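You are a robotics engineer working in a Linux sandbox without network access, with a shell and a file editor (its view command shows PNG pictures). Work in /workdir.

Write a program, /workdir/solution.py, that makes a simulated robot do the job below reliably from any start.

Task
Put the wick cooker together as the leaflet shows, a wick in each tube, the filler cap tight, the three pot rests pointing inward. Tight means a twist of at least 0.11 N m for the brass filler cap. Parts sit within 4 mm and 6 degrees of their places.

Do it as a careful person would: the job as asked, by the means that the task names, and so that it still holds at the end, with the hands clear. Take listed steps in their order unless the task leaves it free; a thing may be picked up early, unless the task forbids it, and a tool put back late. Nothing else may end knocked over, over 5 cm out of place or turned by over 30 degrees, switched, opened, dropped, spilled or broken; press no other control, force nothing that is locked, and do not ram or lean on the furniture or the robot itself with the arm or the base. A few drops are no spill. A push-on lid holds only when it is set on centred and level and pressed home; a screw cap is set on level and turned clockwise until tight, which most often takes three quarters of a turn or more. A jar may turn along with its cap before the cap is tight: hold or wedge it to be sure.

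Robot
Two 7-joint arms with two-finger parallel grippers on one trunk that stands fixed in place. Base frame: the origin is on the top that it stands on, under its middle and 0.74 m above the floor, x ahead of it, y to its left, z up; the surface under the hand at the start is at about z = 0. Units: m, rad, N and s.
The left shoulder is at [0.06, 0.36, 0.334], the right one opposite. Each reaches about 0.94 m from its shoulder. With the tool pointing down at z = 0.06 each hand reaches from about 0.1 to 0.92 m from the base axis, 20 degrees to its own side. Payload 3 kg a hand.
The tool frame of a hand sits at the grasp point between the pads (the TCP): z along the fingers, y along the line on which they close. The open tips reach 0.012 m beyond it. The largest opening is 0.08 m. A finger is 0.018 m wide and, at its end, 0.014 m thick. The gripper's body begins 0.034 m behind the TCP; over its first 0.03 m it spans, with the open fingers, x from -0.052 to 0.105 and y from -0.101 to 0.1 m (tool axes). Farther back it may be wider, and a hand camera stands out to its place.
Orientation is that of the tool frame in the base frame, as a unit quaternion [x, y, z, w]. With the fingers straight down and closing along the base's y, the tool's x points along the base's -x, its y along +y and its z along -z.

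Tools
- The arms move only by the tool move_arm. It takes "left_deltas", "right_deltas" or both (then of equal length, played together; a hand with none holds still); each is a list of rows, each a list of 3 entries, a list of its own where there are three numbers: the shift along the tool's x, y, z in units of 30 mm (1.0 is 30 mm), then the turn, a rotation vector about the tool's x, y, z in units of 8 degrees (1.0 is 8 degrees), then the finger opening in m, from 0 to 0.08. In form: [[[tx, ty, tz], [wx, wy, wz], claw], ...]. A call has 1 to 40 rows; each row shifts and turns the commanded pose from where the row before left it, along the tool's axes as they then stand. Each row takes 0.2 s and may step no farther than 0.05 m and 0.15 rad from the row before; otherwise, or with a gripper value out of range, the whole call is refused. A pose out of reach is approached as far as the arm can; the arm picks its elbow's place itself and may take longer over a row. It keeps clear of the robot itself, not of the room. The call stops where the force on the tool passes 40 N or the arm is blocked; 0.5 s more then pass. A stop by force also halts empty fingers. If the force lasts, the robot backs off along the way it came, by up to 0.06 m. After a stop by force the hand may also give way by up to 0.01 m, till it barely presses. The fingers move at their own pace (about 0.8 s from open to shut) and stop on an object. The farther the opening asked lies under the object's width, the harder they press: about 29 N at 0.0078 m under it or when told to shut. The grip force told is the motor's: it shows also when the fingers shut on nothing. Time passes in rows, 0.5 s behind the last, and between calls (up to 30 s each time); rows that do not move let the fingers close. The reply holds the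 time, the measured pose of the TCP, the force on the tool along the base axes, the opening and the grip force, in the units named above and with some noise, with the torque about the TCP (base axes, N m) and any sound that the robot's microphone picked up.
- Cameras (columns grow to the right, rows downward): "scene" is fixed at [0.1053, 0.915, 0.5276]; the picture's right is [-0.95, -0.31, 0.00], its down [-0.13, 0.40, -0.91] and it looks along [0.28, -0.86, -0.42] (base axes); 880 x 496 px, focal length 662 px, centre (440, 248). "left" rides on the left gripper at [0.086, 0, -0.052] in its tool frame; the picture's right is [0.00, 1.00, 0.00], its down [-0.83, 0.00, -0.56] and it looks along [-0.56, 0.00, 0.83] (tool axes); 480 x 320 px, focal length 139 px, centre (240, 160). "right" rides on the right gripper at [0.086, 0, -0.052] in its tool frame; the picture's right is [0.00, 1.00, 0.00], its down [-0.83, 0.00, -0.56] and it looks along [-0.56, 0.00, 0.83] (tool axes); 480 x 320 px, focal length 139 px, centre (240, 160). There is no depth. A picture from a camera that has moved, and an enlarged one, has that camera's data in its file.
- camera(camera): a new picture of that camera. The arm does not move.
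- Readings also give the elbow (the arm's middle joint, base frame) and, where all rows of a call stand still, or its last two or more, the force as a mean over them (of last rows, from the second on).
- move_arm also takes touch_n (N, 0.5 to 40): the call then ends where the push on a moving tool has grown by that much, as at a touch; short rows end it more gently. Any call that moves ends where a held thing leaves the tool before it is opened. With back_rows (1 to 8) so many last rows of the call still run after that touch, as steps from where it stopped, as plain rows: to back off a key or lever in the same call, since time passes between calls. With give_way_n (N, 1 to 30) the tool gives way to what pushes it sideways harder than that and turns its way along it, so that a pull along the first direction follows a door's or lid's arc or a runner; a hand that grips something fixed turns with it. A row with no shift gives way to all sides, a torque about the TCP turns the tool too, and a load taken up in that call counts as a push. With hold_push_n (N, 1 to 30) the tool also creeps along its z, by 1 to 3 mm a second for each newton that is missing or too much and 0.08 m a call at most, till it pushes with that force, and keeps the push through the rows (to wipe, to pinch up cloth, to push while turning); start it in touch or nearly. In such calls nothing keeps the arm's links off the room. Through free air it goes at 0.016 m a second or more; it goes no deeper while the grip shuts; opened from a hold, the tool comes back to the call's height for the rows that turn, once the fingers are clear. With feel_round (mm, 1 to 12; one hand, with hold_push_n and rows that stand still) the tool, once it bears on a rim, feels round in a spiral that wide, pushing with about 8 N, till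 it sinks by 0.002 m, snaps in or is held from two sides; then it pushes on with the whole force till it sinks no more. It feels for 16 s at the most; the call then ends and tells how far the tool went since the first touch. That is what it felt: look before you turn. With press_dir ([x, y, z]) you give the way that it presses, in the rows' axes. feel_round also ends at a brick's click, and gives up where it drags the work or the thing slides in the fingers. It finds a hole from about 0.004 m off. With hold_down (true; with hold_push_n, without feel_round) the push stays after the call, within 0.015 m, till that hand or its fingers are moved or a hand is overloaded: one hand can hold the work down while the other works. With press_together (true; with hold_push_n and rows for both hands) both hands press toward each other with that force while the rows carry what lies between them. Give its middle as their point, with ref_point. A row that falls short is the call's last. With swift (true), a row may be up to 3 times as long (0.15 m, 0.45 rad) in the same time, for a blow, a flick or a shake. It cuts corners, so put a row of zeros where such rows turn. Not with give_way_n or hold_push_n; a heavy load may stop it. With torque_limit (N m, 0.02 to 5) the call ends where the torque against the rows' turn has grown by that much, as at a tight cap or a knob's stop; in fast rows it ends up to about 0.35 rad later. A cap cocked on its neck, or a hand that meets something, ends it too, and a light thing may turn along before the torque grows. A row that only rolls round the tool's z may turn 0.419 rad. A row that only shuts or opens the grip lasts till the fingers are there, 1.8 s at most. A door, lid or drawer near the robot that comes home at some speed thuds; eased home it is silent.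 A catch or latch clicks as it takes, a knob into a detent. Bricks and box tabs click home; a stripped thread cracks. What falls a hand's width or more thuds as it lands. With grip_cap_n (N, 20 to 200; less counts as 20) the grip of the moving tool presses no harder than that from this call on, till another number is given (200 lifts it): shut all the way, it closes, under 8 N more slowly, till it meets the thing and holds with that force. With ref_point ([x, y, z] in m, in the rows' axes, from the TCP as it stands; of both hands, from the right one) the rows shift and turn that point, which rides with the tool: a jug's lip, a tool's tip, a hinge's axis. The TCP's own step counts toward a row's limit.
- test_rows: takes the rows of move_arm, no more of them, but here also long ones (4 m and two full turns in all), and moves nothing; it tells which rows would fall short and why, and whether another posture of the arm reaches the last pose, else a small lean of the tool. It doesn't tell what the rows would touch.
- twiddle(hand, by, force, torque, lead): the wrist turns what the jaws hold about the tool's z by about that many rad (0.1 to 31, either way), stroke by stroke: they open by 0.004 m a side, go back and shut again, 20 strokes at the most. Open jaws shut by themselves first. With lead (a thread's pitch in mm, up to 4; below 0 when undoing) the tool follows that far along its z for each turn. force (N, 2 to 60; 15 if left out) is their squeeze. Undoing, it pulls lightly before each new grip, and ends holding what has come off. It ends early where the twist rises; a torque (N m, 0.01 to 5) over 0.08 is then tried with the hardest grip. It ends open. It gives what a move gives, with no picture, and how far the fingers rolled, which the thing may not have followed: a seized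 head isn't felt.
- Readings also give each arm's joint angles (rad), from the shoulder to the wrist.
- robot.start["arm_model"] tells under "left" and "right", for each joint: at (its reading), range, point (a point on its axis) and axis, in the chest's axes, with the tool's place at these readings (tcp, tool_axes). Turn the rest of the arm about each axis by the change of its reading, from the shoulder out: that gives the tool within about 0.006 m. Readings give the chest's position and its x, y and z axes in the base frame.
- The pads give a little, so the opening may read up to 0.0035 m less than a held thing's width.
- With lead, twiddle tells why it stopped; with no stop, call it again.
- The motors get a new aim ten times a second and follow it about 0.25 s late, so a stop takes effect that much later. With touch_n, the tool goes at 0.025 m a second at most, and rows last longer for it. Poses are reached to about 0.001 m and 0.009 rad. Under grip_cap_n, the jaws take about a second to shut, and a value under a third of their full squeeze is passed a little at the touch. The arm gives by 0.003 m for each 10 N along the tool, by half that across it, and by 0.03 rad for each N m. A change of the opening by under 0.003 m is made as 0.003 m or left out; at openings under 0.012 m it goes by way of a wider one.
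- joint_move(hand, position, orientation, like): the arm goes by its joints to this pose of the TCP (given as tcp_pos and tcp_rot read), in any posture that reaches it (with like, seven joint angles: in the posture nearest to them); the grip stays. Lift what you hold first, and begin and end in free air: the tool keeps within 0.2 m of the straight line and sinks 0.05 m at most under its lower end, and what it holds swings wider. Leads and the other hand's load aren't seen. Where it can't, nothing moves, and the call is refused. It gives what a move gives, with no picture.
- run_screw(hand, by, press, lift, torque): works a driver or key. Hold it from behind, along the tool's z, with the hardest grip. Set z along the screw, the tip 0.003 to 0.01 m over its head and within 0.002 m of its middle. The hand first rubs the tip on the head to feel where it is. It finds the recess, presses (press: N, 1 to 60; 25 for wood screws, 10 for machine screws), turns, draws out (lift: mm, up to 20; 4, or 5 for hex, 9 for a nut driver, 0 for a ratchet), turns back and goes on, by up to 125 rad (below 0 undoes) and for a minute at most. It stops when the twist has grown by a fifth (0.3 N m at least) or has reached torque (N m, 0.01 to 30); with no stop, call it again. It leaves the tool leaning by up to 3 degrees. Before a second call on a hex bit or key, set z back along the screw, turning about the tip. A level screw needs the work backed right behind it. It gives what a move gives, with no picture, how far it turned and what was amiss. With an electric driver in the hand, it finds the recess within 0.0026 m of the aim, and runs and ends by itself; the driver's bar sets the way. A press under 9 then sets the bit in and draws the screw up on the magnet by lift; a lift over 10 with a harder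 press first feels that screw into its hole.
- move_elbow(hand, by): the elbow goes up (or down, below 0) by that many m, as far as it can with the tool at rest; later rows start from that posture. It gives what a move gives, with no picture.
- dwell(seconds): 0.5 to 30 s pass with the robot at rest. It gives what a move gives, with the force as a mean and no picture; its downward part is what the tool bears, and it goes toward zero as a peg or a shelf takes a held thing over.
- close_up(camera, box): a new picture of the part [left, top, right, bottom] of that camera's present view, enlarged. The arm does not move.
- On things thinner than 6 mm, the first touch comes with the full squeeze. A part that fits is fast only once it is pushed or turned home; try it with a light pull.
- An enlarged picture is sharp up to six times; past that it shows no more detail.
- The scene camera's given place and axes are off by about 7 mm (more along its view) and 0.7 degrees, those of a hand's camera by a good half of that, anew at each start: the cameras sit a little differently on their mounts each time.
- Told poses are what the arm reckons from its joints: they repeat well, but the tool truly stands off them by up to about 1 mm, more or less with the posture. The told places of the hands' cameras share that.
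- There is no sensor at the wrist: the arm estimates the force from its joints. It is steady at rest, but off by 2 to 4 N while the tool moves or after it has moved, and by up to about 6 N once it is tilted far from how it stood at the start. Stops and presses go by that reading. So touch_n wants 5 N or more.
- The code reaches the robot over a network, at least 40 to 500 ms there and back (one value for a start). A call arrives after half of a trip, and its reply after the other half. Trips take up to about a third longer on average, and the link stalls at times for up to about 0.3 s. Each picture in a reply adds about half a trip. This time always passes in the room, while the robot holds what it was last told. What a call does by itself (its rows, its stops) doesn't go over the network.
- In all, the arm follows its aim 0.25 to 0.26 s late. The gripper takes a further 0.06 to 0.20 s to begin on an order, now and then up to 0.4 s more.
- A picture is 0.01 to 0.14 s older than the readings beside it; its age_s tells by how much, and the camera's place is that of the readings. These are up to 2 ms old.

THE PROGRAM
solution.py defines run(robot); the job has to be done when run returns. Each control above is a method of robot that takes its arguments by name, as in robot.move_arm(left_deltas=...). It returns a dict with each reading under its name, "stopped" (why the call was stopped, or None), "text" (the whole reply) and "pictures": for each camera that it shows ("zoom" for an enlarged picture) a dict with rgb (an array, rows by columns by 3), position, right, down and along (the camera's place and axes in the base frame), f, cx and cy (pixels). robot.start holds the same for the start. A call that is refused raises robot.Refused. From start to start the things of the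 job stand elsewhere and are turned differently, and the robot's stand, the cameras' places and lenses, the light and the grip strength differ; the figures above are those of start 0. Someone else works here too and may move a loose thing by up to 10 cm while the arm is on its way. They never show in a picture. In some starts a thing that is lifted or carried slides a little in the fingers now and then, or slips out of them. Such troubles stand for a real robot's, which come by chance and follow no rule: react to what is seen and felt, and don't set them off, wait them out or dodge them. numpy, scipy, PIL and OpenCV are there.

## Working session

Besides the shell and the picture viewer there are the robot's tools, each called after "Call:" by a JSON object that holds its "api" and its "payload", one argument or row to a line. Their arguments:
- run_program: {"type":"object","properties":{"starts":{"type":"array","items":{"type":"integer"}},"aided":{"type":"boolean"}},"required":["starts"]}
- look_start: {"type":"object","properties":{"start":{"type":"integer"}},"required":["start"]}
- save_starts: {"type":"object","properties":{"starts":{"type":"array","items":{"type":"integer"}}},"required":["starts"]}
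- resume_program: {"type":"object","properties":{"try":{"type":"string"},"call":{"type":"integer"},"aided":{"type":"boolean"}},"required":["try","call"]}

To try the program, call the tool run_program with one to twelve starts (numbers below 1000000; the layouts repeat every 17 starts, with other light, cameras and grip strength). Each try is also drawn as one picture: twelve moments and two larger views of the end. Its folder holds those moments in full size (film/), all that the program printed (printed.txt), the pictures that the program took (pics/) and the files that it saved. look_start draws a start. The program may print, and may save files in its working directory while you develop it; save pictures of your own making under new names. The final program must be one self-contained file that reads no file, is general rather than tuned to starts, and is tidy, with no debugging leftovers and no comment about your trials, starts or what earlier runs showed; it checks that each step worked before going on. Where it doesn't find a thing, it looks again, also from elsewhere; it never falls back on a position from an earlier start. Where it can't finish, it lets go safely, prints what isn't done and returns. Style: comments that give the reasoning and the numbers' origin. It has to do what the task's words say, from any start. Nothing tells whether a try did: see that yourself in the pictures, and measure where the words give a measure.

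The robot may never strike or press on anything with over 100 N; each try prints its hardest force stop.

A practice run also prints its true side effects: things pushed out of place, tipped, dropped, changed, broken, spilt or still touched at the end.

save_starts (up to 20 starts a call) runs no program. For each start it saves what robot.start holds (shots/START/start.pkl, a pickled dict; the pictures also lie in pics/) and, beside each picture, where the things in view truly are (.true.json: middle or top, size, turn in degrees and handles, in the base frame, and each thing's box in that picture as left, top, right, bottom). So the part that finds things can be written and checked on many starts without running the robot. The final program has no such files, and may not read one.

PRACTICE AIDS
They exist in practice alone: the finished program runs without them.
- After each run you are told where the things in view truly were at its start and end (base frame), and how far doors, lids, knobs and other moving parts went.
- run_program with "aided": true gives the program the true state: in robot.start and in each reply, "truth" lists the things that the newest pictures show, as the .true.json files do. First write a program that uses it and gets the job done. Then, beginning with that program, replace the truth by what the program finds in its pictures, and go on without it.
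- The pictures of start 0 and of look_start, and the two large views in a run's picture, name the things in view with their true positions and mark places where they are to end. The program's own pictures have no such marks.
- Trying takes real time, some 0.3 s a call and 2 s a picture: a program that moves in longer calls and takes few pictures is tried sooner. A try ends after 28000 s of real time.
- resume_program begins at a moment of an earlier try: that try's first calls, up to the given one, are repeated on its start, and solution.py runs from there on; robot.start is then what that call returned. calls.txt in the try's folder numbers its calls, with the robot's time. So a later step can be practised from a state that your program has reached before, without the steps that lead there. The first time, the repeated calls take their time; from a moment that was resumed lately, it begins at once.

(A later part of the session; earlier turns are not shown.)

```bash
cd /workdir && cat src/g_job.py
```

```text
# ----------------------------------------------------------------------------------------------
# The job
# ----------------------------------------------------------------------------------------------
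Handling = namedtuple('Handling', 'name depth wall width opening release entry drop')
# depth: how far the fingertips reach down over the part. wall: the radius at which a part too wide
# for the jaws is pinched by its wall. width: what the jaws then read. opening, release: the jaws before
# and after. entry: the height over its seat at which the part first meets something. drop: the height
# at which it is let go; the shield's is what keeps the inner finger above the wide sleeve's rim.
HANDLING = {
    'cap': Handling('filler cap', .011, 0, .0259, .042, .04, .009, 0),
    'wick': Handling('wick', .02, 0, .0089, .024, .018, .043, .001),
    'narrow': Handling('narrow sleeve', .021, 0, .0573, .076, .066, .066, .001),
    'wide': Handling('wide sleeve', .016, .0484, .003, .02, .008, .085, .001),
    'shield': Handling('wind shield', .0105, .0652, .003, .02, .008, .095, .014),
    'spreader': Handling('flame spreader', .012, 0, .0138, .03, .026, .008, .001),
    'rest': Handling('pot rest', .02, 0, .0052, .025, .016, .03, .001),
}
CAP_LOOSE, CAP_TIGHT = .061, .058  # the height of the cap's foot over the tank's
CAP_TORQUE = .2  # N m: well over the .11 that is asked for, and short of the .3 that turns the tank
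CAP_JAWS = .034  # opened wider, the fingers would graze the tubes as they go round the cap
PROBES = np.array([[0, 0, -.15], [.08, 0, 0]])  # points of the tool by which two poses are compared
SEEN = .5  # the least share of an outline that counts as seeing the thing


class Step:
    """A step of the leaflet: a kind of part and its seat in the tank's frame."""

    def __init__(self, kind, seat):
        self.kind, self.seat, self.how = kind, seat, HANDLING[kind]
        self.part, self.done = None, False  # the part that has been set there; whether it was seen to be right


def leaflet_steps():
    return ([Step('cap', Pose(NECK + CAP_LOOSE * UP))]
            + [Step('wick', Pose(tube + PLATE_TOP * UP)) for tube in TUBES]
            + [Step('narrow', Pose(PLATE_TOP * UP)), Step('wide', Pose(PLATE_TOP * UP)),
               Step('shield', Pose(TANK_TOP * UP)),
               Step('spreader', Pose((PLATE_TOP + .0845 - .008) * UP))]  # its spigot dips 8 mm into the narrow sleeve
            + [Step('rest', socket.shifted(TANK_TOP * UP)) for socket in SOCKETS])


def spins(kind, fine=False):
    """The turns about its axis that make no difference to a part."""
    return [Pose(R=turn(UP * angle)) for angle in np.radians(np.arange(0, 360, 360 if kind == 'rest' else 3 if fine else 15))]


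def grips(kind, fine=False):
    """Ways to hold a part, as the tool's lean and its pose in the part's frame; fine ones are for tight spots."""
    how = HANDLING[kind]
    depth = max(how.depth - .005, .007) if fine else how.depth
    for lean in np.radians(sorted(np.arange(-48, 49, 8 if fine else 12), key=abs)):
        # The middle of the pads, such that a fingertip's lowest corner is at the wanted depth.
        pads = (SHAPES[kind].height - depth + .007 * np.cos(lean) + .009 * abs(np.sin(lean))) * UP
        for yaw in (0, np.pi) if how.wall or kind == 'rest' else (0,):
            R = tool_rotation(yaw, lean)
            yield lean, Pose(pads + [0, how.wall, 0] - .005 * R[:, 2], R)


def around(pose, radius, low, high):
    """Points that frame a picture of something round."""
    return pose(np.r_[circle(radius, 12) + low * UP, circle(radius, 12) + high * UP])


def framing(part, margin=.012):
    return around(part.pose, part.shape.radius + margin, -margin / 2, part.shape.height + margin / 2)


def retry(times, action, *arguments):
    for attempt in range(times):
        try:
            return action(*arguments)
        except Trouble as trouble:
            if attempt == times - 1:
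                raise
            print('Trying again: %s.' % trouble)


class Job:
    def __init__(self, robot):
        self.arms = [Arm(robot, side) for side in ('right', 'left')]
        self.bench = Bench(self.arms)
        self.steps = leaflet_steps()
        self.failures = []  # an arm's side and a tool pose that it did not get to
        self.lost = {}  # for each kind, where a part of it was last lost from sight

    # Getting to know the place ----------------------------------------------------------------
    def get_ready(self):
        for arm in self.arms:
            arm.go(arm.aim.shifted(max(.34 - arm.aim.p[2], 0) * UP))
        self.find_board()
        for arm in self.arms:
            retry(4, self.calibrate, arm)
        retry(3, self.find_tank)
        for patch in self.patches():
            if any(self.missing(kind) for kind in HANDLING):
                self.scan(patch)
        if not self.missing('rest'):
            self.bench.floor = TALLEST_LOOSE

    def find_board(self):
        bench, views = self.bench, []
        for x, lean in ((.42, -.4), (.5, -.6), (.36, -.1), (.46, -.2)):
            for arm in self.arms:
                with suppress(Trouble):
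                    bench.travel(arm, Pose([x, .75 * arm.pivots[0][1], .34], tool_rotation(0, lean)))
                    view = arm.picture()
                    arm.cast = colour_cast(view)
                    views.append(view)
            if len({view.arm for view in views}) == 2:
                chart = Chart(views, [.35, 0], [.4, .8], .004)
                board, tank = next(guesses('board', chart, 1), None), next(guesses('tank', chart, 1), None)
                if board and tank:
                    bench.board, bench.tank = Fit(board, views, [.01, .01, 0, 0, 0, .03]).search(.01).pose(), tank
                    return
        raise Trouble('the board with the tank was not found')

    def calibrate(self, arm):
        """A camera sits up to a centimetre off its told place; the tank's tubes serve to measure that."""
        tank = self.bench.tank
        views = self.bench.look(arm, framing(tank, .03), .22)
        mouths = sight_tubes(views[0], tank.pose.p) if views else []
        if len(mouths) < 6:
            self.guess_tank(arm)
            raise Trouble('the tubes could not be made out')
        tank.pose = Pose(np.r_[mouths.mean(0)[:2], BOARD_TOP])
        views = self.bench.look(arm, around(tank.pose, .06, TUBE_TOP, TUBE_TOP), .15, 5)
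        arm.mount, tank.pose = solve_mount(views, tank.pose.p)

    def guess_tank(self, arm):
        tank = self.bench.tank
        views = self.bench.look(arm, framing(tank, .11), .3, 2)
        guess = next(guesses('tank', Chart(views, tank.pose.p, .25), 1), None) if views else None
        if not guess:
            raise Trouble('the tank was not found')
        self.bench.move_tank(Pose(guess.pose.p, tank.pose.R))

    def find_tank(self):
        """Find the tank and the way it is turned afresh, with a free hand."""
        bench = self.bench
        arm = min(self.arms, key=lambda arm: (bool(arm.load), np.linalg.norm(arm.tool.p - bench.tank.pose.p)))
        views = bench.look(arm, framing(bench.tank), .22, 3)
        guess = next(guesses('tank', Chart(views, bench.tank.pose.p, .14), 1), None) if views else None
        fit = guess and turn_tank(guess, views, bench.mounted())
        if not fit or fit.support < SEEN:
            self.guess_tank(arm)
            raise Trouble('the tank could not be made out')
        bench.move_tank(fit.pose())

    def see_tank(self, view):
        """Measure the tank in a new view: it stands loose, and any touch may have shifted it."""
        bench = self.bench
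        fit = Fit(bench.tank, [view], [.002, .002, .0002, 0, 0, .01], others=bench.things()).search(.002)
        if fit.support < SEEN:
            retry(3, self.find_tank)
            raise Trouble('the tank was not where it had been')
        bench.move_tank(fit.pose())

    def missing(self, kind):
        return sum(step.kind == kind for step in self.steps) - sum(part.kind == kind for part in self.bench.parts)

    def patches(self):
        """Places to look at: the board's halves first, then its parts and surroundings more closely."""
        spots = [(-.03, -.24), (-.03, .25), (.03, -.22), (0, .2), (0, .42), (0, -.42), (0, 0)]
        return [self.bench.board([x, y, 0]) for x, y in spots + [(-.2, y) for y in (-.2, .2, 0, -.42, .42)]]

    def scan(self, middle, radius=.22):
        """Look over a patch of the bench for whatever is still missing."""
        bench = self.bench
        arm = max(self.arms, key=lambda arm: (not arm.load, len(bench.viewpoints(arm, middle, .33)[0])))
        views = bench.look(arm, around(Pose(middle), radius, 0, .06), .33, 3)
        if len(views) < 2:
            return
        chart = Chart(views, middle, radius + .08)
        for kind in filter(self.missing, HANDLING):
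            for guess in guesses(kind, chart, 12):
                taken = any(np.linalg.norm((guess.pose.p - thing.pose.p)[:2]) < (.1 if thing is bench.tank else .02)
                            for thing in bench.things())
                if self.missing(kind) and not taken:
                    fit = locate(guess, views, bench.things())
                    if fit.support > (.65 if kind == 'rest' else SEEN):  # a rest's leg matches any upright edge
                        self.add(Part(kind, fit.pose()))

    def add(self, part):
        self.bench.parts.append(part)
        if part.kind in ('wick', 'rest'):  # their holders stay behind
            self.bench.holders = np.r_[self.bench.holders, around(Pose(part.pose.p), .011, .015, .028)]

    def forget(self, part):
        self.bench.parts.remove(part)
        self.lost[part.kind] = part.pose.p * [1, 1, 0]

    def choose(self, step):
        """The loose part that is nearest to the seat. One that was lost from sight is searched for first."""
        bench, kind = self.bench, step.kind
        spot = self.lost.pop(kind, None)
        if spot is not None:
            self.scan(spot, .15)
        for patch in sorted(self.patches(), key=lambda patch: 0 if spot is None else np.linalg.norm(patch - spot)):
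            if not any(part.kind == kind and not part.seat for part in bench.parts):
                self.scan(patch, .18)
        loose = [part for part in bench.parts if part.kind == kind and not part.seat]
        if not loose:
            raise Trouble('no %s was found' % step.how.name)
        return min(loose, key=lambda part: np.linalg.norm(part.pose.p - bench.tank.pose(step.seat.p)))

    # Planning ---------------------------------------------------------------------------------
    def easiest(self, arm, part, poses, opening, approach, sight):
        """Of these tool poses at a part, the one with the most room and the best view, and its cost."""
        bench, clearance = self.bench, Clearance(self.bench, arm, opening, part)
        joints, room = arm.postures([pose.shifted(share * approach) for share in (0, .5, 1) for pose in poses])
        joints, room = joints.reshape(3, -1, 7), room.reshape(3, -1).min(0)
        # Cloths lie beyond the board's ends, so the hand had better stay low over the board only.
        hull = np.array([bench.board.inverse()(pose(corners(np.r_[BODY, clearance.fingers]))) for pose in poses])
        overhang = np.max(ramp(np.abs(hull[..., 1]), BOARD_HALF[1], .46) * ramp(hull[..., 2], .13, 0), 1)
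        hidden = bench.hidden(sight, [pose(arm.eye.p) for pose in poses], part)
        costs = np.where(room > .05, .1 / np.maximum(room, .05) + 2 * overhang + 2 * hidden, np.inf)
        for side, failed in self.failures:
            if side == arm.side:
                costs += [4 * np.exp(-np.sum((pose(PROBES) - failed(PROBES))**2) / .08**2) for pose in poses]
        best, least = None, np.inf
        for index in np.argsort(costs):
            if costs[index] < least and clearance.gaps(joints[:1, index]).min() > -.001:
                fingers, body = clearance.gaps(joints[:, index]).min(0)
                cost = costs[index] + 2 * np.exp(-fingers / .002) + 3 * np.exp(-body / .008)
                if fingers > -.001 and body > .002 and cost < least:
                    best, least = poses[index], cost
        return best, least

    def at_part(self, arm, part, grip, fine):
        poses = [part.pose @ spin @ grip for spin in spins(part.kind, fine)]
        approach = .03 * part.pose.R[:, 2] + .04 * UP
        return self.easiest(arm, part, poses, HANDLING[part.kind].opening, approach, part.sketch())

    def at_seat(self, arm, step, grip):
        how = step.how
        placed = Part(step.kind, self.bench.tank.pose @ step.seat.shifted(how.drop * UP))
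        poses = [placed.pose @ spin @ grip for spin in spins(step.kind)]
        mouth = around(placed.pose, .004, how.entry + .002, how.entry + .002)
        return self.easiest(arm, placed, poses, how.release, (self.clear_height(step) + .005) * UP, mouth)

    def clear_height(self, step):
        """How high over its seat a part passes over all that is on the tank."""
        tops = [part.seat.p[2] + part.shape.height for part in self.bench.mounted()]
        return max(tops + [TUBE_TOP]) + .012 - step.seat.p[2]

    def plan(self, part, step, arms):
        """The arm and the grip that suit both the part's place and its seat, and the tool's pose at the part."""
        best, least = None, np.inf
        for fine in (False, True):
            for (lean, grip), arm in product(grips(part.kind, fine), arms):
                cost = 2.5 * abs(lean) + 1.5 * np.linalg.norm((part.pose.p - arm.pivots[0])[:2]) + .5 * fine
                if cost < least:
                    pose, at_part = self.at_part(arm, part, grip, fine)
                    cost += at_part
                if cost < least:
                    cost += self.at_seat(arm, step, grip)[1]
                if cost < least:
                    best, least = (arm, pose), cost
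            if least < 6:  # more means a gap of a few millimetres, or a pose that has failed before
                break
        if not best:
            raise Trouble('the %s cannot be reached' % step.how.name)
        return best

    @contextmanager
    def attempt(self, arm, pose):
        """Remember a pose that the arm could not get to, so that the next plan differs."""
        try:
            yield
        except Trouble:
            self.failures.append((arm.side, pose))
            raise

    # Handling ---------------------------------------------------------------------------------
    def confirm(self, part, views):
        """Measure a loose part again. If the newest view does not bear it out, it has been moved."""
        things, before = self.bench.things(), part.pose
        fit = locate(part, views, things, .003)
        part.pose = fit.pose()
        if part.kind != 'rest':  # keep the grip's side, whatever turn about its axis the fit gave the part
            part.pose = Pose(part.pose.p, before.R @ turn(swing(before.R.T @ fit.pose().R[:, 2])))
        newest = Fit(part, views[-1:], [.001] * 3 + [.02] * 3, others=things).descend(np.zeros(6), .0015)
        if min(fit.support, newest.support) < SEEN:
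            self.forget(part)
            raise Trouble('the %s is not where it was' % HANDLING[part.kind].name)

    def pick(self, part, step):
        bench, how = self.bench, step.how
        arm, grasp = self.plan(part, step, self.arms)
        views = bench.look(arm, framing(part), .13 + part.shape.radius, 1, part, [grasp(arm.eye.p)])
        if views:
            self.confirm(part, views)
            arm, grasp = self.plan(part, step, [arm])
        grip = part.pose.inverse() @ grasp
        above = (how.depth + .015) * part.pose.R[:, 2]
        arm.set_jaw(how.opening)
        with self.attempt(arm, grasp):
            bench.travel(arm, grasp.shifted(above))
        views.append(arm.picture(framing(part)))
        self.confirm(part, views)
        grasp = part.pose @ grip
        arm.go(grasp.shifted(above))
        try:
            if arm.probe(grasp) > .003:
                self.failures.append((arm.side, grasp))
                self.forget(part)
                raise Trouble('the fingers met something on the way to the %s' % how.name)
            self.confirm(part, views + [arm.picture(framing(part))])
            if abs(arm.set_jaw(0) - how.width) > .0016:
                self.forget(part)
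                raise Trouble('the jaws read %.4f m on the %s' % (arm.width, how.name))
        except Trouble:
            arm.set_jaw(how.opening)
            arm.go(arm.aim.shifted(above), .01)
            raise
        arm.load, arm.hold = part, self.centred(arm.tool.inverse() @ part.pose, grip.inverse())
        arm.source = grasp
        arm.go(arm.aim.shifted(.04 * UP), .008)
        return arm

    @staticmethod
    def centred(hold, planned):
        """Closing pads move a part to the middle between them and set it square to their faces."""
        anchor = planned.inverse().p
        spin = rotvec_of(hold.R @ planned.R.T)[1]
        R = turn([0, spin, 0]) @ planned.R
        return Pose(hold(anchor) * [1, 0, 1] - R @ anchor, R)

    def check_load(self, arm):
        part = arm.load
        if abs(arm.width - HANDLING[part.kind].width) > .002:
            part.pose, arm.load = arm.tool @ arm.hold, None
            self.forget(part)
            raise Trouble('the %s slipped out of the fingers' % HANDLING[part.kind].name)

    def measure_over_seat(self, arm, seat):
        """See how the part now sits in the fingers and where the tank is, both with the same camera."""
        bench, part = self.bench, arm.load
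        self.check_load(arm)
        part.pose = arm.tool @ arm.hold
        # Between the pads a part can sag or swing, but it hardly moves sideways.
        jaws = arm.tool.R[:, 1]
        level = unit(np.cross(jaws, UP))
        frame = Pose(arm.tool.p, np.c_[level, jaws, np.cross(level, jaws)])
        view = arm.picture(framing(part, .008))
        fit = Fit(part, [view], [.0003, .0003, .003, .015, .06, .02], frame, bench.things()).search(.003)
        if fit.support < SEEN:
            raise Trouble('the %s cannot be made out in the fingers' % HANDLING[part.kind].name)
        arm.hold = arm.tool.inverse() @ fit.pose()
        radius = .07 if part.shape.radius < .02 else .11
        self.see_tank(arm.picture(around(bench.tank.pose @ Pose(seat.p * [1, 1, 0]), radius, TANK_TOP, TUBE_TOP)))

    def place(self, arm, step):
        bench, part, how = self.bench, arm.load, step.how
        bench.take_turn(arm)
        pose, _ = self.at_seat(arm, step, arm.hold.inverse())
        if not pose:
            raise Trouble('the seat of the %s cannot be reached' % how.name)
        seat = Pose(step.seat.p, (bench.tank.pose.inverse() @ pose @ arm.hold).R)

        def over_seat(height):
            return bench.tank.pose @ seat.shifted(height * UP) @ arm.hold.inverse()

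        def line_up(height):
            for _ in range(3):
                self.measure_over_seat(arm, seat)
                mend = arm.aim.inverse() @ over_seat(height)
                arm.go(over_seat(height), .005)
                if np.linalg.norm(mend.p) < .003 and np.linalg.norm(rotvec_of(mend.R)) < .03:
                    return

        high, low = self.clear_height(step), how.entry + .01
        bench.travel(arm, over_seat(high))
        line_up(high)
        if high > low + .03:
            arm.go(over_seat(low), .005, touch_n=10.)
            line_up(low)
        short = arm.probe(over_seat(how.drop))
        self.check_load(arm)
        if short > .003 and part.shape.height < .08 or short > .003 and step.kind == 'rest':
            arm.feel_round()
            short = arm.probe(arm.aim.shifted((over_seat(how.drop).p - arm.aim.p) * UP))
            self.check_load(arm)
        if short > .003:
            arm.go(arm.aim.shifted((over_seat(low).p - arm.aim.p) * UP), .008)
            raise Trouble('the %s stopped %.0f mm short of its seat' % (how.name, 1000 * short))
        arm.set_jaw(how.release)
        arm.load, step.part, part.seat, part.pose = None, part, seat, bench.tank.pose @ seat
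        arm.go(arm.aim.shifted((how.depth + .025) * UP), .008)

    def sits_right(self, part, views):
        """The task allows 4 mm and 6 degrees; a little of that is kept for the error of the measurement."""
        fit = Fit(part, views, [.001, .001, .003, .03, .03, .03], others=self.bench.things()).search(.003)
        off = part.pose.inverse() @ fit.pose()
        middle = part.shape.height / 2 * UP
        return fit.support > SEEN and np.linalg.norm(off(middle) - middle) < .0035 and off.R[2, 2] > np.cos(np.radians(5.5))

    def check_seated(self, step, arm):
        """Look from where the hand is, and in doubt from elsewhere. A part that sits wrong counts as loose."""
        bench, part = self.bench, step.part
        if self.sits_right(part, [arm.picture(framing(part))]):
            return
        retry(3, self.find_tank)
        views = bench.look(arm, framing(part, .025), .14 + part.shape.radius, 3, part)
        if not self.sits_right(part, views):
            step.part, step.done, part.seat = None, False, None
            self.confirm(part, views)
            raise Trouble('the %s does not sit in its place' % step.how.name)

    def plan_strokes(self, cap):
        """The arm, the grip on the cap and the widest stroke for which the turning hand clears everything."""
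        # The palm sweeps over the tubes, so the cap is taken near its top.
        grips = [Pose((cap.shape.height + .004) * UP, tool_rotation(yaw)) for yaw in -np.radians(np.arange(0, 360, 10))]
        options = []
        for arm in self.arms:
            joints, room = arm.postures([cap.pose @ grip.shifted((CAP_TIGHT - CAP_LOOSE) * UP) for grip in grips])
            free = (room > .1) & (Clearance(self.bench, arm, CAP_JAWS, cap).gaps(joints).min(1) > .001)
            free &= np.abs(joints[:, 6] - arm.limits[6].mean()) < 2  # near the wrist's limits twiddle takes other ways
            for first in range(len(grips)):
                # 10 degrees are kept before a stroke, and 30 behind it for twiddle's trial of the torque.
                stroke = min(np.radians(10 * (np.argmin(np.roll(free, 1 - first)) - 5)), 2)
                merit = stroke + min(room[first], .4) - .1 * abs(joints[first, 6] - .3)
                options.append((merit, stroke, arm, grips[first]))
        _, stroke, arm, grip = max(options, key=lambda option: option[0])
        if stroke < .15:
            raise Trouble('there is no room to turn the filler cap')
        return arm, grip, stroke

    def tighten(self, cap):
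        """Turn the cap till the torque has been reached twice running, and see that it has sunk home."""
        bench = self.bench
        arm, grip, stroke = self.plan_strokes(cap)
        bench.take_turn(arm)
        arm.set_jaw(CAP_JAWS)
        bench.travel(arm, cap.pose @ grip.shifted(.03 * UP))
        self.see_tank(arm.picture(framing(bench.tank)))
        arm.go(cap.pose @ grip.shifted(.03 * UP))
        if arm.probe(cap.pose @ grip) > .003:
            raise Trouble('the fingers met something on the way to the filler cap')
        turned = proofs = 0
        while proofs < 2 and turned < 20:  # the thread has two turns
            sunk = min(turned / (4 * np.pi), 1) * (CAP_LOOSE - CAP_TIGHT)
            arm.go(cap.pose @ grip.shifted(-sunk * UP))
            rolled, tight = arm.twiddle(stroke, CAP_TORQUE)
            turned, proofs = turned + rolled, proofs + 1 if tight else 0
        arm.go(arm.aim.shifted(.04 * UP), .008)
        cap.seat = Pose(NECK + CAP_TIGHT * UP, cap.seat.R)
        bench.move_tank(bench.tank.pose)
        views = bench.look(arm, framing(cap, .05), .16, 2, cap)
        self.see_tank(views[-1])
        fit = Fit(cap, views, [.0005, .0005, .002, .02, .02, 0], others=bench.things()).search(.003)
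        if proofs < 2 or fit.support < SEEN or fit.change[2] > (CAP_LOOSE - CAP_TIGHT) / 2:
            raise Trouble('the filler cap is not screwed home')

    def mount(self, step):
        """Do a step, from wherever the last attempt left off."""
        arm = next((arm for arm in self.arms if arm.load), None)
        if arm:
            arm.go(arm.aim)
            self.check_load(arm)
        if not step.part:
            arm = arm or self.pick(self.choose(step), step)
            self.place(arm, step)
            self.check_seated(step, arm)
        if step.kind == 'cap':
            self.tighten(step.part)
        step.done = True


def run(robot):
    job = Job(robot)
    try:
        job.get_ready()
        for step in job.steps:
            retry(6, job.mount, step)
        print('The cooker is put together.')
    except Trouble as trouble:
        print('Not done: %s.' % trouble)
    for arm in job.arms:
        with suppress(Trouble):
            job.bench.park(arm)
```

```bash
cd /workdir && cat debug_tail.py build.py dryall.sh fake.py
```

```text
# ---- development only -------------------------------------------------------------------------
import pickle, time, traceback, sys
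np.set_printoptions(suppress=True, linewidth=200, precision=4)
_OUT, _print = [], print
def print(*a, **k):
    line = ' '.join(map(str, a)); _OUT.append(line)
    if sys._getframe(1).f_code.co_name in ('retry', 'run', 'report') or _STATE.get('replay'): _print(line if _STATE.get('replay') else '#%d %s' % (len(_LOG), line))
_LOG, _STATE = [], {'truth': None, 't': 0, 'n': 0, 'pic': 0}
_NAME = {'cap': 'filler cap', 'spreader': 'spreader', 'wick': 'cotton wick', 'rest': 'pot rest', 'narrow': 'narrow', 'wide': 'wide', 'shield': 'shield', 'tank': 'tank', 'board': 'board'}
def _pack(r):
    r = dict(r)
    r['pictures'] = {k: dict(p, rgb=cv2.imencode('.png', p['rgb'])[1]) for k, p in (r.get('pictures') or {}).items()}
    return r
class _Recorder:
    def __init__(s, robot):
        s.robot, s.start, s.Refused = robot, robot.start, robot.Refused
        _LOG.append(('start', {}, _pack(robot.start)))
    def __getattr__(s, name):
        def call(**kw):
            try: r = getattr(s.robot, name)(**kw)
            except s.Refused as e:
                _LOG.append((name, kw, str(e))); print('   REFUSED', name, str(e)[:200]); raise
            _LOG.append((name, kw, _pack(r))); _STATE['t'] = r.get('time_s', _STATE['t']); _STATE['n'] += 1
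            if r.get('pictures'): _STATE['truth'] = r.get('truth'); _STATE['pic'] = len(_LOG) - 1
            if r.get('stopped'): print('   STOP', len(_LOG) - 1, name, r['stopped'])
            if 'sound' in r or 'heard' in r['text'] or 'thud' in r['text']: print('   SOUND', len(_LOG) - 1, r.get('sound'), r['text'][-150:].replace('\n', ' '))
            return r
        return call
def _mm(v): return '[' + ' '.join('%.1f' % (1000 * x) for x in v) + ']'
def _versus(kind, pose):
    ts = [t for t in _STATE['truth'] or [] if _NAME[kind] in t['name']]
    if not ts: return ''
    mid = pose([.017, 0, .064] if kind == 'rest' else [0, 0, SHAPES[kind].height / 2])
    t = min(ts, key=lambda t: np.linalg.norm(t['centre'] - mid))
    return 'err %s true tilt %s' % (_mm(mid - t['centre']), t['tilt'])
def _wrap(owner, name, after=None, before=None):
    f = getattr(owner, name)
    def g(*a, **k):
        if before: before(*a, **k)
        r = f(*a, **k)
        if after: after(r, *a, **k)
        return r
    setattr(owner, name, g)
def _fit(r, self, *a, **k):
    who = sys._getframe(2).f_code.co_name
    if who in ('search',): return
    P = self.pose()
    print('    fit #%d %s %s n%d sup %.2f d %s %s tilt %.1f %s' % (_STATE['pic'], who, self.part.kind, len(self.views), self.support, _mm(self.change[:3]), np.degrees(self.change[3:]).round(1), np.degrees(np.arccos(min(P.R[2, 2], 1))), _versus(self.part.kind, P)))
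_wrap(Fit, 'search', _fit); _wrap(Fit, 'descend', _fit)
_wrap(Job, 'mount', before=lambda s, k, *a: print('== %s  call %d t %.0f cpu %.0f' % (k.kind, len(_LOG), _STATE['t'], time.process_time())))
_wrap(Job, 'add', before=lambda s, p: print('  found', p.kind, p.pose.p))
_wrap(Job, 'scan', before=lambda s, m, *a: print('  scan', m))
_wrap(Job, 'plan', lambda r, s, p, *a: print('  plan', r[0].side, r[1].p, 'lean %.0f yaw %.0f' % (np.degrees(np.arcsin(-r[1].R[2, 0])), np.degrees(np.arctan2(-r[1].R[0, 1], r[1].R[1, 1])))))
_wrap(Job, 'pick', lambda r, s, p, *a: print('  picked call %d w %.4f' % (len(_LOG), r.width)))
_wrap(Job, 'calibrate', lambda r, s, a: print('  mount', a.side, _mm(a.mount[:3]), np.degrees(a.mount[3:]).round(2)))
_run = run
def run(robot):
    _STATE['replay'] = robot.__class__.__name__ == 'Replayer'
    try: _run(_Recorder(robot))
    except Exception: print(traceback.format_exc())
    print('calls %d t %.0f cpu %.0f' % (len(_LOG), _STATE['t'], time.process_time()))
    if not _STATE['replay']:
        pickle.dump(_LOG, open('log.pkl', 'wb')); open('debug.txt', 'w').write('\n'.join(_OUT) + '\n')
import glob,sys
parts=[open(f).read().strip('\n') for f in sorted(glob.glob('/workdir/src/*.py'))]
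text='\n\n\n'.join(parts)+'\n'
if 'final' not in sys.argv: text+=open('/workdir/debug_tail.py').read()
open('/workdir/solution.py','w').write(text)
print(len(text.splitlines()),'lines')
export OMP_NUM_THREADS=1 OPENBLAS_NUM_THREADS=1; (python fake.py 0 1 2 3 4 5 6 7 8 > v/o1.txt 2>&1 & python fake.py 9 10 11 12 13 14 15 16 > v/o2.txt 2>&1; wait); cat v/o1.txt v/o2.txt | grep -v "^twiddle\|^The cooker" | uniq
"""kinematic dry run of the planner with truth in place of pictures"""
import sys,json,glob,pickle,time,numpy as np,data
NAME={'cap':'filler cap','spreader':'spreader','wick':'cotton wick','rest':'pot rest','narrow':'narrow','wide':'wide','shield':'shield','tank':'tank'}
def world(s):
    T={}
    for f in glob.glob(f'/workdir/shots/{s}/pics/*.true.json'):
        d=json.load(open(f))
        for t in (d if isinstance(d,list) else d.get('things',d)): T[(t['name'],tuple(t.get('centre',[])))]=t
    T=list(T.values())
    if s in data.STARTS: T+=[t for t in data.load(s)[1] if not any(t['name']==u['name'] for u in T)]
    return T
def dry(s,verbose=False,tweak=None):
    G={'__name__':'sol'}; src='\n'.join(open(f).read() for f in sorted(glob.glob('/workdir/src/*.py'))); exec(compile(src,'src','exec'),G)
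    Pose,turn,UP,Part,Rot=G['Pose'],G['turn'],G['UP'],G['Part'],G['Rotation']
    T=world(s); start=pickle.load(open(f'/workdir/shots/{s}/start.pkl','rb'))
    lf=[t for t in T if t['name']=='leaflet'][0]; Rb=turn(UP*np.radians(lf['yaw']+90))
    ws=[t for t in T if 'cotton wick' in t['name']]; Rb=turn(UP*np.radians(ws[0]['yaw']+90)); board=Pose(np.mean([t['centre'] for t in ws],0)*[1,1,0]-Rb@[-.085,-.218,0],Rb)
    parts=[]
    for k,n in NAME.items():
        for t in T:
            if n in t['name']:
                h=G['SHAPES'][k].height; c=np.array(t['centre'])
                R=turn(UP*np.radians(t['yaw']+{'rest':180,'tank':-90}.get(k,0)))
                if t['tilt']>2:
                    l=board.inverse()(c); d=np.abs(l[:2])-[.15,.36]; i=d.argmax(); out=board.R[:,i]*np.sign(l[i])
                    R=turn(np.cross(UP,out)*np.radians(t['tilt']))
                parts.append(Part(k,Pose(c-R@([.017,0,.064] if k=='rest' else [0,0,h/2]),R)))
    if tweak: tweak(G,board,parts)
    tank=[p for p in parts if p.kind=='tank'][0]; parts.remove(tank)
    class Robot:
        class Refused(Exception): pass
        def __init__(r): r.start=start; r.state=dict(start); r.n=0; r.pics=0; r.width={}
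        def put(r,side,P,j=None):
            a=[a for a in r.job.arms if a.side==side][0]
            if j is None:
                j,room=a.postures([P]); j=j[0]
                if room[0]<-.05: print('   ROW OUT OF REACH',side,P.p,room)
            r.state[side+'_tcp_pos']=P.p; r.state[side+'_tcp_rot']=Rot.from_matrix(P.R).as_quat(); r.state[side+'_joint angles']=j
            r.n+=1; return dict(r.state,stopped=None,text='')
        def pose(r,side): return Pose(r.state[side+'_tcp_pos'],Rot.from_quat(r.state[side+'_tcp_rot']).as_matrix())
        def move_arm(r,**k):
            side='left' if 'left_deltas' in k else 'right'; P=r.pose(side)
            for t,w,c in k[side+'_deltas']: P=P@Pose(np.array(t)*.03,turn(np.array(w)*np.radians(8)))
            r.state[side+'_grip_width']=c if c>0 else G['HANDLING'][r.kind].width
            return r.put(side,P)
        def joint_move(r,hand,position,orientation,like): return r.put(hand,Pose(position,Rot.from_quat(orientation).as_matrix()),np.array(like))
        def twiddle(r,hand,**k): return dict(r.put(hand,r.pose(hand)),stopped='the twist at the wrist rose to the torque asked for',**{'fingers rolled':1.})
        def dwell(r,**k): return dict(r.state,stopped=None,text='')
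    robot=Robot()
    class V:
        def __init__(v,arm): v.arm,v.tool=arm,arm.tool; robot.pics+=1
    G['Arm'].picture=lambda a,points=None: V(a)
    def ok(f,*a): f.support=1.; return f
    G['Fit'].search=G['Fit'].descend=ok
    G['colour_cast']=lambda v: np.zeros(3); G['Chart']=lambda views,middle,half,*a: (middle,half)
    def guesses(k,ch,n):
        if k=='board': yield Part(k,board)
        elif k=='tank': yield Part(k,tank.pose)
        elif n: yield from [Part(k,p.pose) for p in parts if p.kind==k and np.all(np.abs(p.pose.p-ch[0])[:2]<ch[1])]
    G['guesses']=guesses; G['sight_tubes']=lambda v,m: tank.pose(G['TUBES']); G['solve_mount']=lambda v,m:(np.zeros(6),tank.pose) if len(v)>=4 else 1/0
    G['turn_tank']=lambda t,v,o=(): ok(G['Fit'](tank,v,np.zeros(6)))
    G['locate']=lambda p,v,*a,**k: ok(G['Fit'](p,v,np.zeros(6)))
    Job=G['Job']; init=Job.__init__
    def i2(j,r): robot.job=j; init(j,r)
    Job.__init__=i2; pick=Job.pick; out=[]
    def p2(j,part,*a):
        robot.kind=part.kind; arm=pick(j,part,*a); R=arm.hold.inverse().R
        out.append('%s:%s%.0f'%(part.kind[:2],arm.side[0],abs(np.degrees(np.arcsin(R[2,0]))))); return arm
    Job.pick=p2
    ps=Job.plan_strokes
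    def ps2(j,c):
        r=ps(j,c); out.append('tw:%s%.1f'%(r[0].side[0],r[2])); return r
    Job.plan_strokes=ps2
    t0=time.time(); G['run'](robot); print(s,' '.join(out),'calls',robot.n,'pics',robot.pics,'%.0fs'%(time.time()-t0),flush=True)
if __name__=='__main__':
    for s in map(int,sys.argv[1:]): dry(s)
```

```bash
cd /workdir && time sh dryall.sh; python build.py
```

```text
0 ca:r12 tw:r2.0 wi:l0 wi:l0 wi:l0 wi:l0 wi:l0 wi:l0 na:r12 wi:r0 sh:l0 sp:l0 re:r0 re:r0 re:l0 calls 276 pics 118 43s
1 ca:r0 tw:l2.0 wi:l0 wi:l0 wi:l0 wi:l0 wi:l0 wi:l0 na:r24 wi:r0 sh:l0 sp:l0 re:r0 re:r0 re:r0 calls 277 pics 118 43s
2 ca:r12 tw:l2.0 wi:l0 wi:l0 wi:l0 wi:l0 wi:l0 wi:l0 na:r0 wi:r0 sh:l0 sp:l12 re:r0 re:r0 re:l0 calls 287 pics 118 40s
3 ca:r0 tw:l2.0 wi:l0 wi:l0 wi:l0 wi:l0 wi:l0 wi:l0 na:r48 wi:r12 sh:l0 sp:l0 re:r0 re:r0 re:l0 calls 291 pics 118 42s
4 ca:l0 tw:l2.0 wi:l0 wi:l0 wi:l0 wi:l0 wi:l0 wi:l0 na:l24 wi:r24 sh:l0 sp:l0 re:r0 re:r0 re:l0 calls 284 pics 118 38s
5 ca:r32 tw:l2.0 wi:l0 wi:l0 wi:l0 wi:l0 wi:l0 wi:l0 na:r24 wi:r0 sh:l0 sp:l0 re:r0 re:r0 re:r0 calls 283 pics 118 45s
6 ca:r0 tw:l2.0 wi:l0 wi:l0 wi:l0 wi:l0 wi:l0 wi:l0 na:r24 wi:r0 sh:l0 sp:l0 re:r0 re:r0 re:l0 calls 291 pics 118 35s
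7 ca:r36 tw:l2.0 wi:l0 wi:l0 wi:l0 wi:l0 wi:l0 wi:l0 na:r0 wi:r12 sh:l0 sp:l12 re:r12 re:r0 re:r0 calls 282 pics 118 37s
8 ca:r24 tw:l2.0 wi:l0 wi:l0 wi:l0 wi:l0 wi:l0 wi:l0 na:r0 wi:r0 sh:l0 sp:l0 re:r0 re:r0 re:l0 calls 286 pics 118 38s
9 ca:r12 tw:l1.4 wi:l0 wi:l0 wi:l0 wi:l0 wi:l0 wi:l0 na:r0 wi:r12 sh:l0 sp:l0 re:r0 re:l0 re:r0 calls 295 pics 118 39s
10 ca:r24 tw:l2.0 wi:l0 wi:l0 wi:l0 wi:l0 wi:l0 wi:l0 na:r24 wi:r0 sh:l0 sp:l12 re:r0 re:r0 re:l0 calls 287 pics 118 41s
11 ca:r0 tw:l1.2 wi:l0 wi:l0 wi:l0 wi:l0 wi:l0 wi:l0 na:r36 wi:r0 sh:l0 sp:r12 re:r0 re:l0 re:r0 calls 355 pics 151 44s
12 ca:l0 tw:l1.2 wi:l0 wi:l0 wi:l0 wi:l0 wi:l0 wi:l12 na:l48 wi:r24 sh:l0 sp:l0 re:r0 re:l0 re:l0 calls 284 pics 118 41s
13 ca:r12 tw:l2.0 wi:l0 wi:l0 wi:l0 wi:l0 wi:l0 wi:l0 na:r24 wi:r0 sh:l0 sp:l0 re:r0 re:r0 re:l0 calls 287 pics 118 39s
14 ca:r0 tw:l2.0 wi:l0 wi:l0 wi:l0 wi:l0 wi:l0 wi:l0 na:r16 wi:r0 sh:l0 sp:l0 re:r0 re:r0 re:r0 calls 281 pics 118 46s
15 ca:r12 tw:l2.0 wi:l0 wi:l12 wi:l12 wi:l24 wi:r24 wi:r36 na:r0 wi:r0 sh:l0 sp:r12 re:r12 re:r0 re:r0 calls 293 pics 115 36s
16 ca:l0 tw:l2.0 wi:l0 wi:l0 wi:l0 wi:l0 wi:l0 wi:l0 na:r0 wi:r0 sh:l0 sp:r12 re:r0 re:r0 re:r0 calls 285 pics 118 40s
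1552 lines
real	6m1.184s
user	11m23.462s
sys	0m0.488s
```

Call:
{"api": "run_program", "payload": {
  "starts": [1,4,2],
  "aided": true
}}

```text
start 1: the program ran to its end; ended at 1198 s after 593 calls; force stops 1, the hardest at 50 N; side effects: none; picture: runs/031_start1/film.png
truly, at the start (base frame, m): green fuel tank middle [0.333, -0.002, 0.062], turned 83.0 degrees; cotton wick middle [0.252, -0.152, 0.041], turned -90.0 degrees; cotton wick middle [0.252, -0.2, 0.041], turned -90.0 degrees; cotton wick middle [0.252, -0.248, 0.041], turned -90.0 degrees; cotton wick middle [0.302, -0.152, 0.041], turned -90.0 degrees; cotton wick middle [0.302, -0.2, 0.041], turned -90.0 degrees; cotton wick middle [0.302, -0.248, 0.041], turned -90.0 degrees; narrow burner sleeve middle [0.258, 0.358, 0.051], turned -170.0 degrees; wide burner sleeve middle [0.094, 0.127, 0.043], turned 57.0 degrees; wind shield middle [0.432, 0.228, 0.054], turned -90.0 degrees; flame spreader middle [0.342, -0.304, 0.021], turned -90.0 degrees; iron pot rest middle [0.438, -0.147, 0.072], turned 0.0 degrees; iron pot rest middle [0.439, -0.197, 0.072], turned 0.0 degrees; iron pot rest middle [0.439, -0.247, 0.072], turned 0.0 degrees; brass filler cap middle [0.407, -0.347, 0.014], turned -88.0 degrees; leaflet middle [0.629, -0.002, 0.133], turned -90.0 degrees
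truly, at the end (base frame, m): green fuel tank middle [0.333, -0.002, 0.062], turned 83.0 degrees; cotton wick middle [0.338, 0.036, 0.106], turned -67.0 degrees; cotton wick middle [0.299, -0.017, 0.106], turned 98.0 degrees; cotton wick middle [0.368, 0.013, 0.106], turned 53.0 degrees; cotton wick middle [0.303, 0.021, 0.106], turned 113.0 degrees; cotton wick middle [0.329, -0.04, 0.106], turned -142.0 degrees; narrow burner sleeve middle [0.334, -0.003, 0.116], turned -117.0 degrees; wide burner sleeve middle [0.331, -0.002, 0.116], turned 95.0 degrees; wind shield middle [0.334, -0.002, 0.109], turned -97.0 degrees; flame spreader middle [0.335, -0.004, 0.163], turned 143.0 degrees; iron pot rest middle [0.374, 0.051, 0.127], turned 53.0 degrees; iron pot rest middle [0.12, 0.025, 0.003], turned 55.0 degrees; iron pot rest middle [0.151, -0.072, 0.007], turned 56.0 degrees; brass filler cap middle [0.419, -0.013, 0.074], turned -3.0 degrees; orange t-shirt middle [0.326, 0.53, 0.046], its own corners (two of the hem, then the upper outer ends) [[0.283, 0.431, 0.002], [0.301, 0.463, 0.001], [0.366, 0.433, 0.031], [0.351, 0.433, 0.004]], the middle of its top edge [0.347, 0.588, 0.079], 12% lying open
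#74 Trying again: the filler cap is not where it was.
#408 Trying again: the pot rest stopped 28 mm short of its seat.
#442 Trying again: the tank was not found.
#463 Trying again: the pot rest is not where it was.
#513 Trying again: the tank was not found.
#536 Trying again: the pot rest is not where it was.
#590 Trying again: the left arm stopped (stopped (left hand): the force on the tool passed its limit at 50 N (the readings are from after the stop); the commanded pose is now the measured one).
#591 Trying again: the left arm stopped (stopped (left hand): the arm was blocked; the commanded pose is now the measured one).
#592 Not done: the left arm stopped (stopped (left hand): the arm was blocked; the commanded pose is now the measured one).
#594 calls 594 t 1198 cpu 103

start 4: the program ran to its end; ended at 627 s after 302 calls; force stops 0; side effects: ws outer is still touched; picture: runs/031_start4/film.png
truly, at the start (base frame, m): green fuel tank middle [0.362, 0.018, 0.062], turned -90.0 degrees; cotton wick middle [0.252, -0.152, 0.041], turned -90.0 degrees; cotton wick middle [0.252, -0.2, 0.041], turned -90.0 degrees; cotton wick middle [0.252, -0.248, 0.041], turned -90.0 degrees; cotton wick middle [0.302, -0.152, 0.041], turned -90.0 degrees; cotton wick middle [0.302, -0.2, 0.041], turned -90.0 degrees; cotton wick middle [0.302, -0.248, 0.041], turned -90.0 degrees; narrow burner sleeve middle [0.304, 0.39, 0.049], turned -100.0 degrees; wide burner sleeve middle [0.184, 0.265, 0.048], turned 6.0 degrees; wind shield middle [0.432, 0.228, 0.054], turned -90.0 degrees; flame spreader middle [0.281, -0.334, 0.021], turned -1.0 degrees; iron pot rest middle [0.438, -0.147, 0.072], turned 0.0 degrees; iron pot rest middle [0.438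, -0.197, 0.072], turned 0.0 degrees; iron pot rest middle [0.438, -0.247, 0.072], turned 0.0 degrees; brass filler cap middle [0.361, -0.303, 0.016], turned -117.0 degrees; leaflet middle [0.633, 0.014, 0.133], turned -90.0 degrees
truly, at the end (base frame, m): green fuel tank middle [0.362, 0.019, 0.062], turned -91.0 degrees; cotton wick middle [0.361, -0.02, 0.106], turned -15.0 degrees; cotton wick middle [0.395, 0.038, 0.106], turned -91.0 degrees; cotton wick middle [0.329, 0.038, 0.106], turned 90.0 degrees; cotton wick middle [0.328, 0.0, 0.106], turned -105.0 degrees; cotton wick middle [0.394, 0.0, 0.106], turned 119.0 degrees; cotton wick middle [0.362, 0.057, 0.106], turned -15.0 degrees; narrow burner sleeve middle [0.361, 0.019, 0.116], turned 171.0 degrees; wide burner sleeve middle [0.183, 0.265, 0.168], turned 6.0 degrees; wind shield middle [0.432, 0.228, 0.054], turned -90.0 degrees; flame spreader middle [0.281, -0.334, 0.021], turned -1.0 degrees; iron pot rest middle [0.438, -0.147, 0.071], turned 0.0 degrees; iron pot rest middle [0.438, -0.197, 0.071], turned 0.0 degrees; iron pot rest middle [0.438, -0.247, 0.071], turned 0.0 degrees; brass filler cap middle [0.275, 0.02, 0.074], turned 155.0 degrees; blue work board middle [0.362, 0.018, 0.018], turned -90.0 degrees
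#276 Trying again: the right arm stopped (it fell short).
#294 Trying again: the right arm stopped (it fell short).
#296 Trying again: the right arm stopped (it fell short).
#298 Trying again: the right arm stopped (it fell short).
#300 Trying again: the right arm stopped (it fell short).
#302 Not done: the right arm stopped (it fell short).
#303 calls 303 t 627 cpu 65

start 2: the program ran to its end; ended at 1426 s after 866 calls; force stops 1, the hardest at 40 N; side effects: pressed on wally- with the arm or base; picture: runs/031_start2/film.png
truly, at the start (base frame, m): green fuel tank middle [0.362, -0.032, 0.062], turned -90.0 degrees; cotton wick middle [0.252, -0.202, 0.041], turned -90.0 degrees; cotton wick middle [0.252, -0.25, 0.041], turned -90.0 degrees; cotton wick middle [0.252, -0.298, 0.041], turned -90.0 degrees; cotton wick middle [0.302, -0.202, 0.041], turned -90.0 degrees; cotton wick middle [0.302, -0.25, 0.041], turned -90.0 degrees; cotton wick middle [0.302, -0.298, 0.041], turned -90.0 degrees; narrow burner sleeve middle [0.309, 0.22, 0.051], turned -39.0 degrees; wide burner sleeve middle [0.166, 0.082, 0.047], turned 161.0 degrees; wind shield middle [0.432, 0.178, 0.054], turned -90.0 degrees; flame spreader middle [0.259, -0.357, 0.021], turned -131.0 degrees; iron pot rest middle [0.438, -0.197, 0.072], turned 0.0 degrees; iron pot rest middle [0.438, -0.247, 0.072], turned 0.0 degrees; iron pot rest middle [0.438, -0.297, 0.072], turned 0.0 degrees; brass filler cap middle [0.464, -0.364, 0.016], turned 166.0 degrees; leaflet middle [0.622, -0.032, 0.133], turned -90.0 degrees
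truly, at the end (base frame, m): green fuel tank middle [0.362, -0.032, 0.062], turned -90.0 degrees; cotton wick middle [0.362, -0.07, 0.106], turned -45.0 degrees; cotton wick middle [0.395, -0.012, 0.106], turned -75.0 degrees; cotton wick middle [0.329, -0.012, 0.106], turned -60.0 degrees; cotton wick middle [0.329, -0.05, 0.106], turned -105.0 degrees; cotton wick middle [0.395, -0.051, 0.106], turned 111.0 degrees; cotton wick middle [0.362, 0.006, 0.106], turned -135.0 degrees; narrow burner sleeve middle [0.362, -0.031, 0.116], turned 112.0 degrees; wide burner sleeve middle [0.359, -0.033, 0.116], turned 176.0 degrees; wind shield middle [0.361, -0.031, 0.109], turned -90.0 degrees; flame spreader middle [0.361, -0.03, 0.163], turned 153.0 degrees; iron pot rest middle [0.307, -0.2, 0.011], turned 134.0 degrees; iron pot rest middle [0.266, -0.184, 0.013], turned -40.0 degrees; iron pot rest middle [0.266, -0.183, 0.04], turned -45.0 degrees; brass filler cap middle [0.275, -0.032, 0.074], turned 95.0 degrees; orange t-shirt middle [0.326, 0.479, 0.046], its own corners (two of the hem, then the upper outer ends) [[0.283, 0.381, 0.002], [0.302, 0.413, 0.001], [0.366, 0.383, 0.031], [0.351, 0.383, 0.004]], the middle of its top edge [0.347, 0.538, 0.079], 12% lying open
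#177 Trying again: the left arm stopped (stopped (left hand): the held thing left the tool; the commanded pose is now the measured one).
#178 Trying again: the wick slipped out of the fingers.
#427 Trying again: the pot rest is not where it was.
#481 Trying again: the tank could not be made out.
#500 Trying again: the pot rest is not where it was.
#560 Trying again: the pot rest is not where it was.
#675 Trying again: no pot rest was found.
#795 Trying again: no pot rest was found.
#866 Not done: the right arm stopped (stopped (right hand): the force on the tool passed its limit at 40 N (the readings are from after the stop); the commanded pose is now the measured one).
#867 calls 867 t 1426 cpu 121
```

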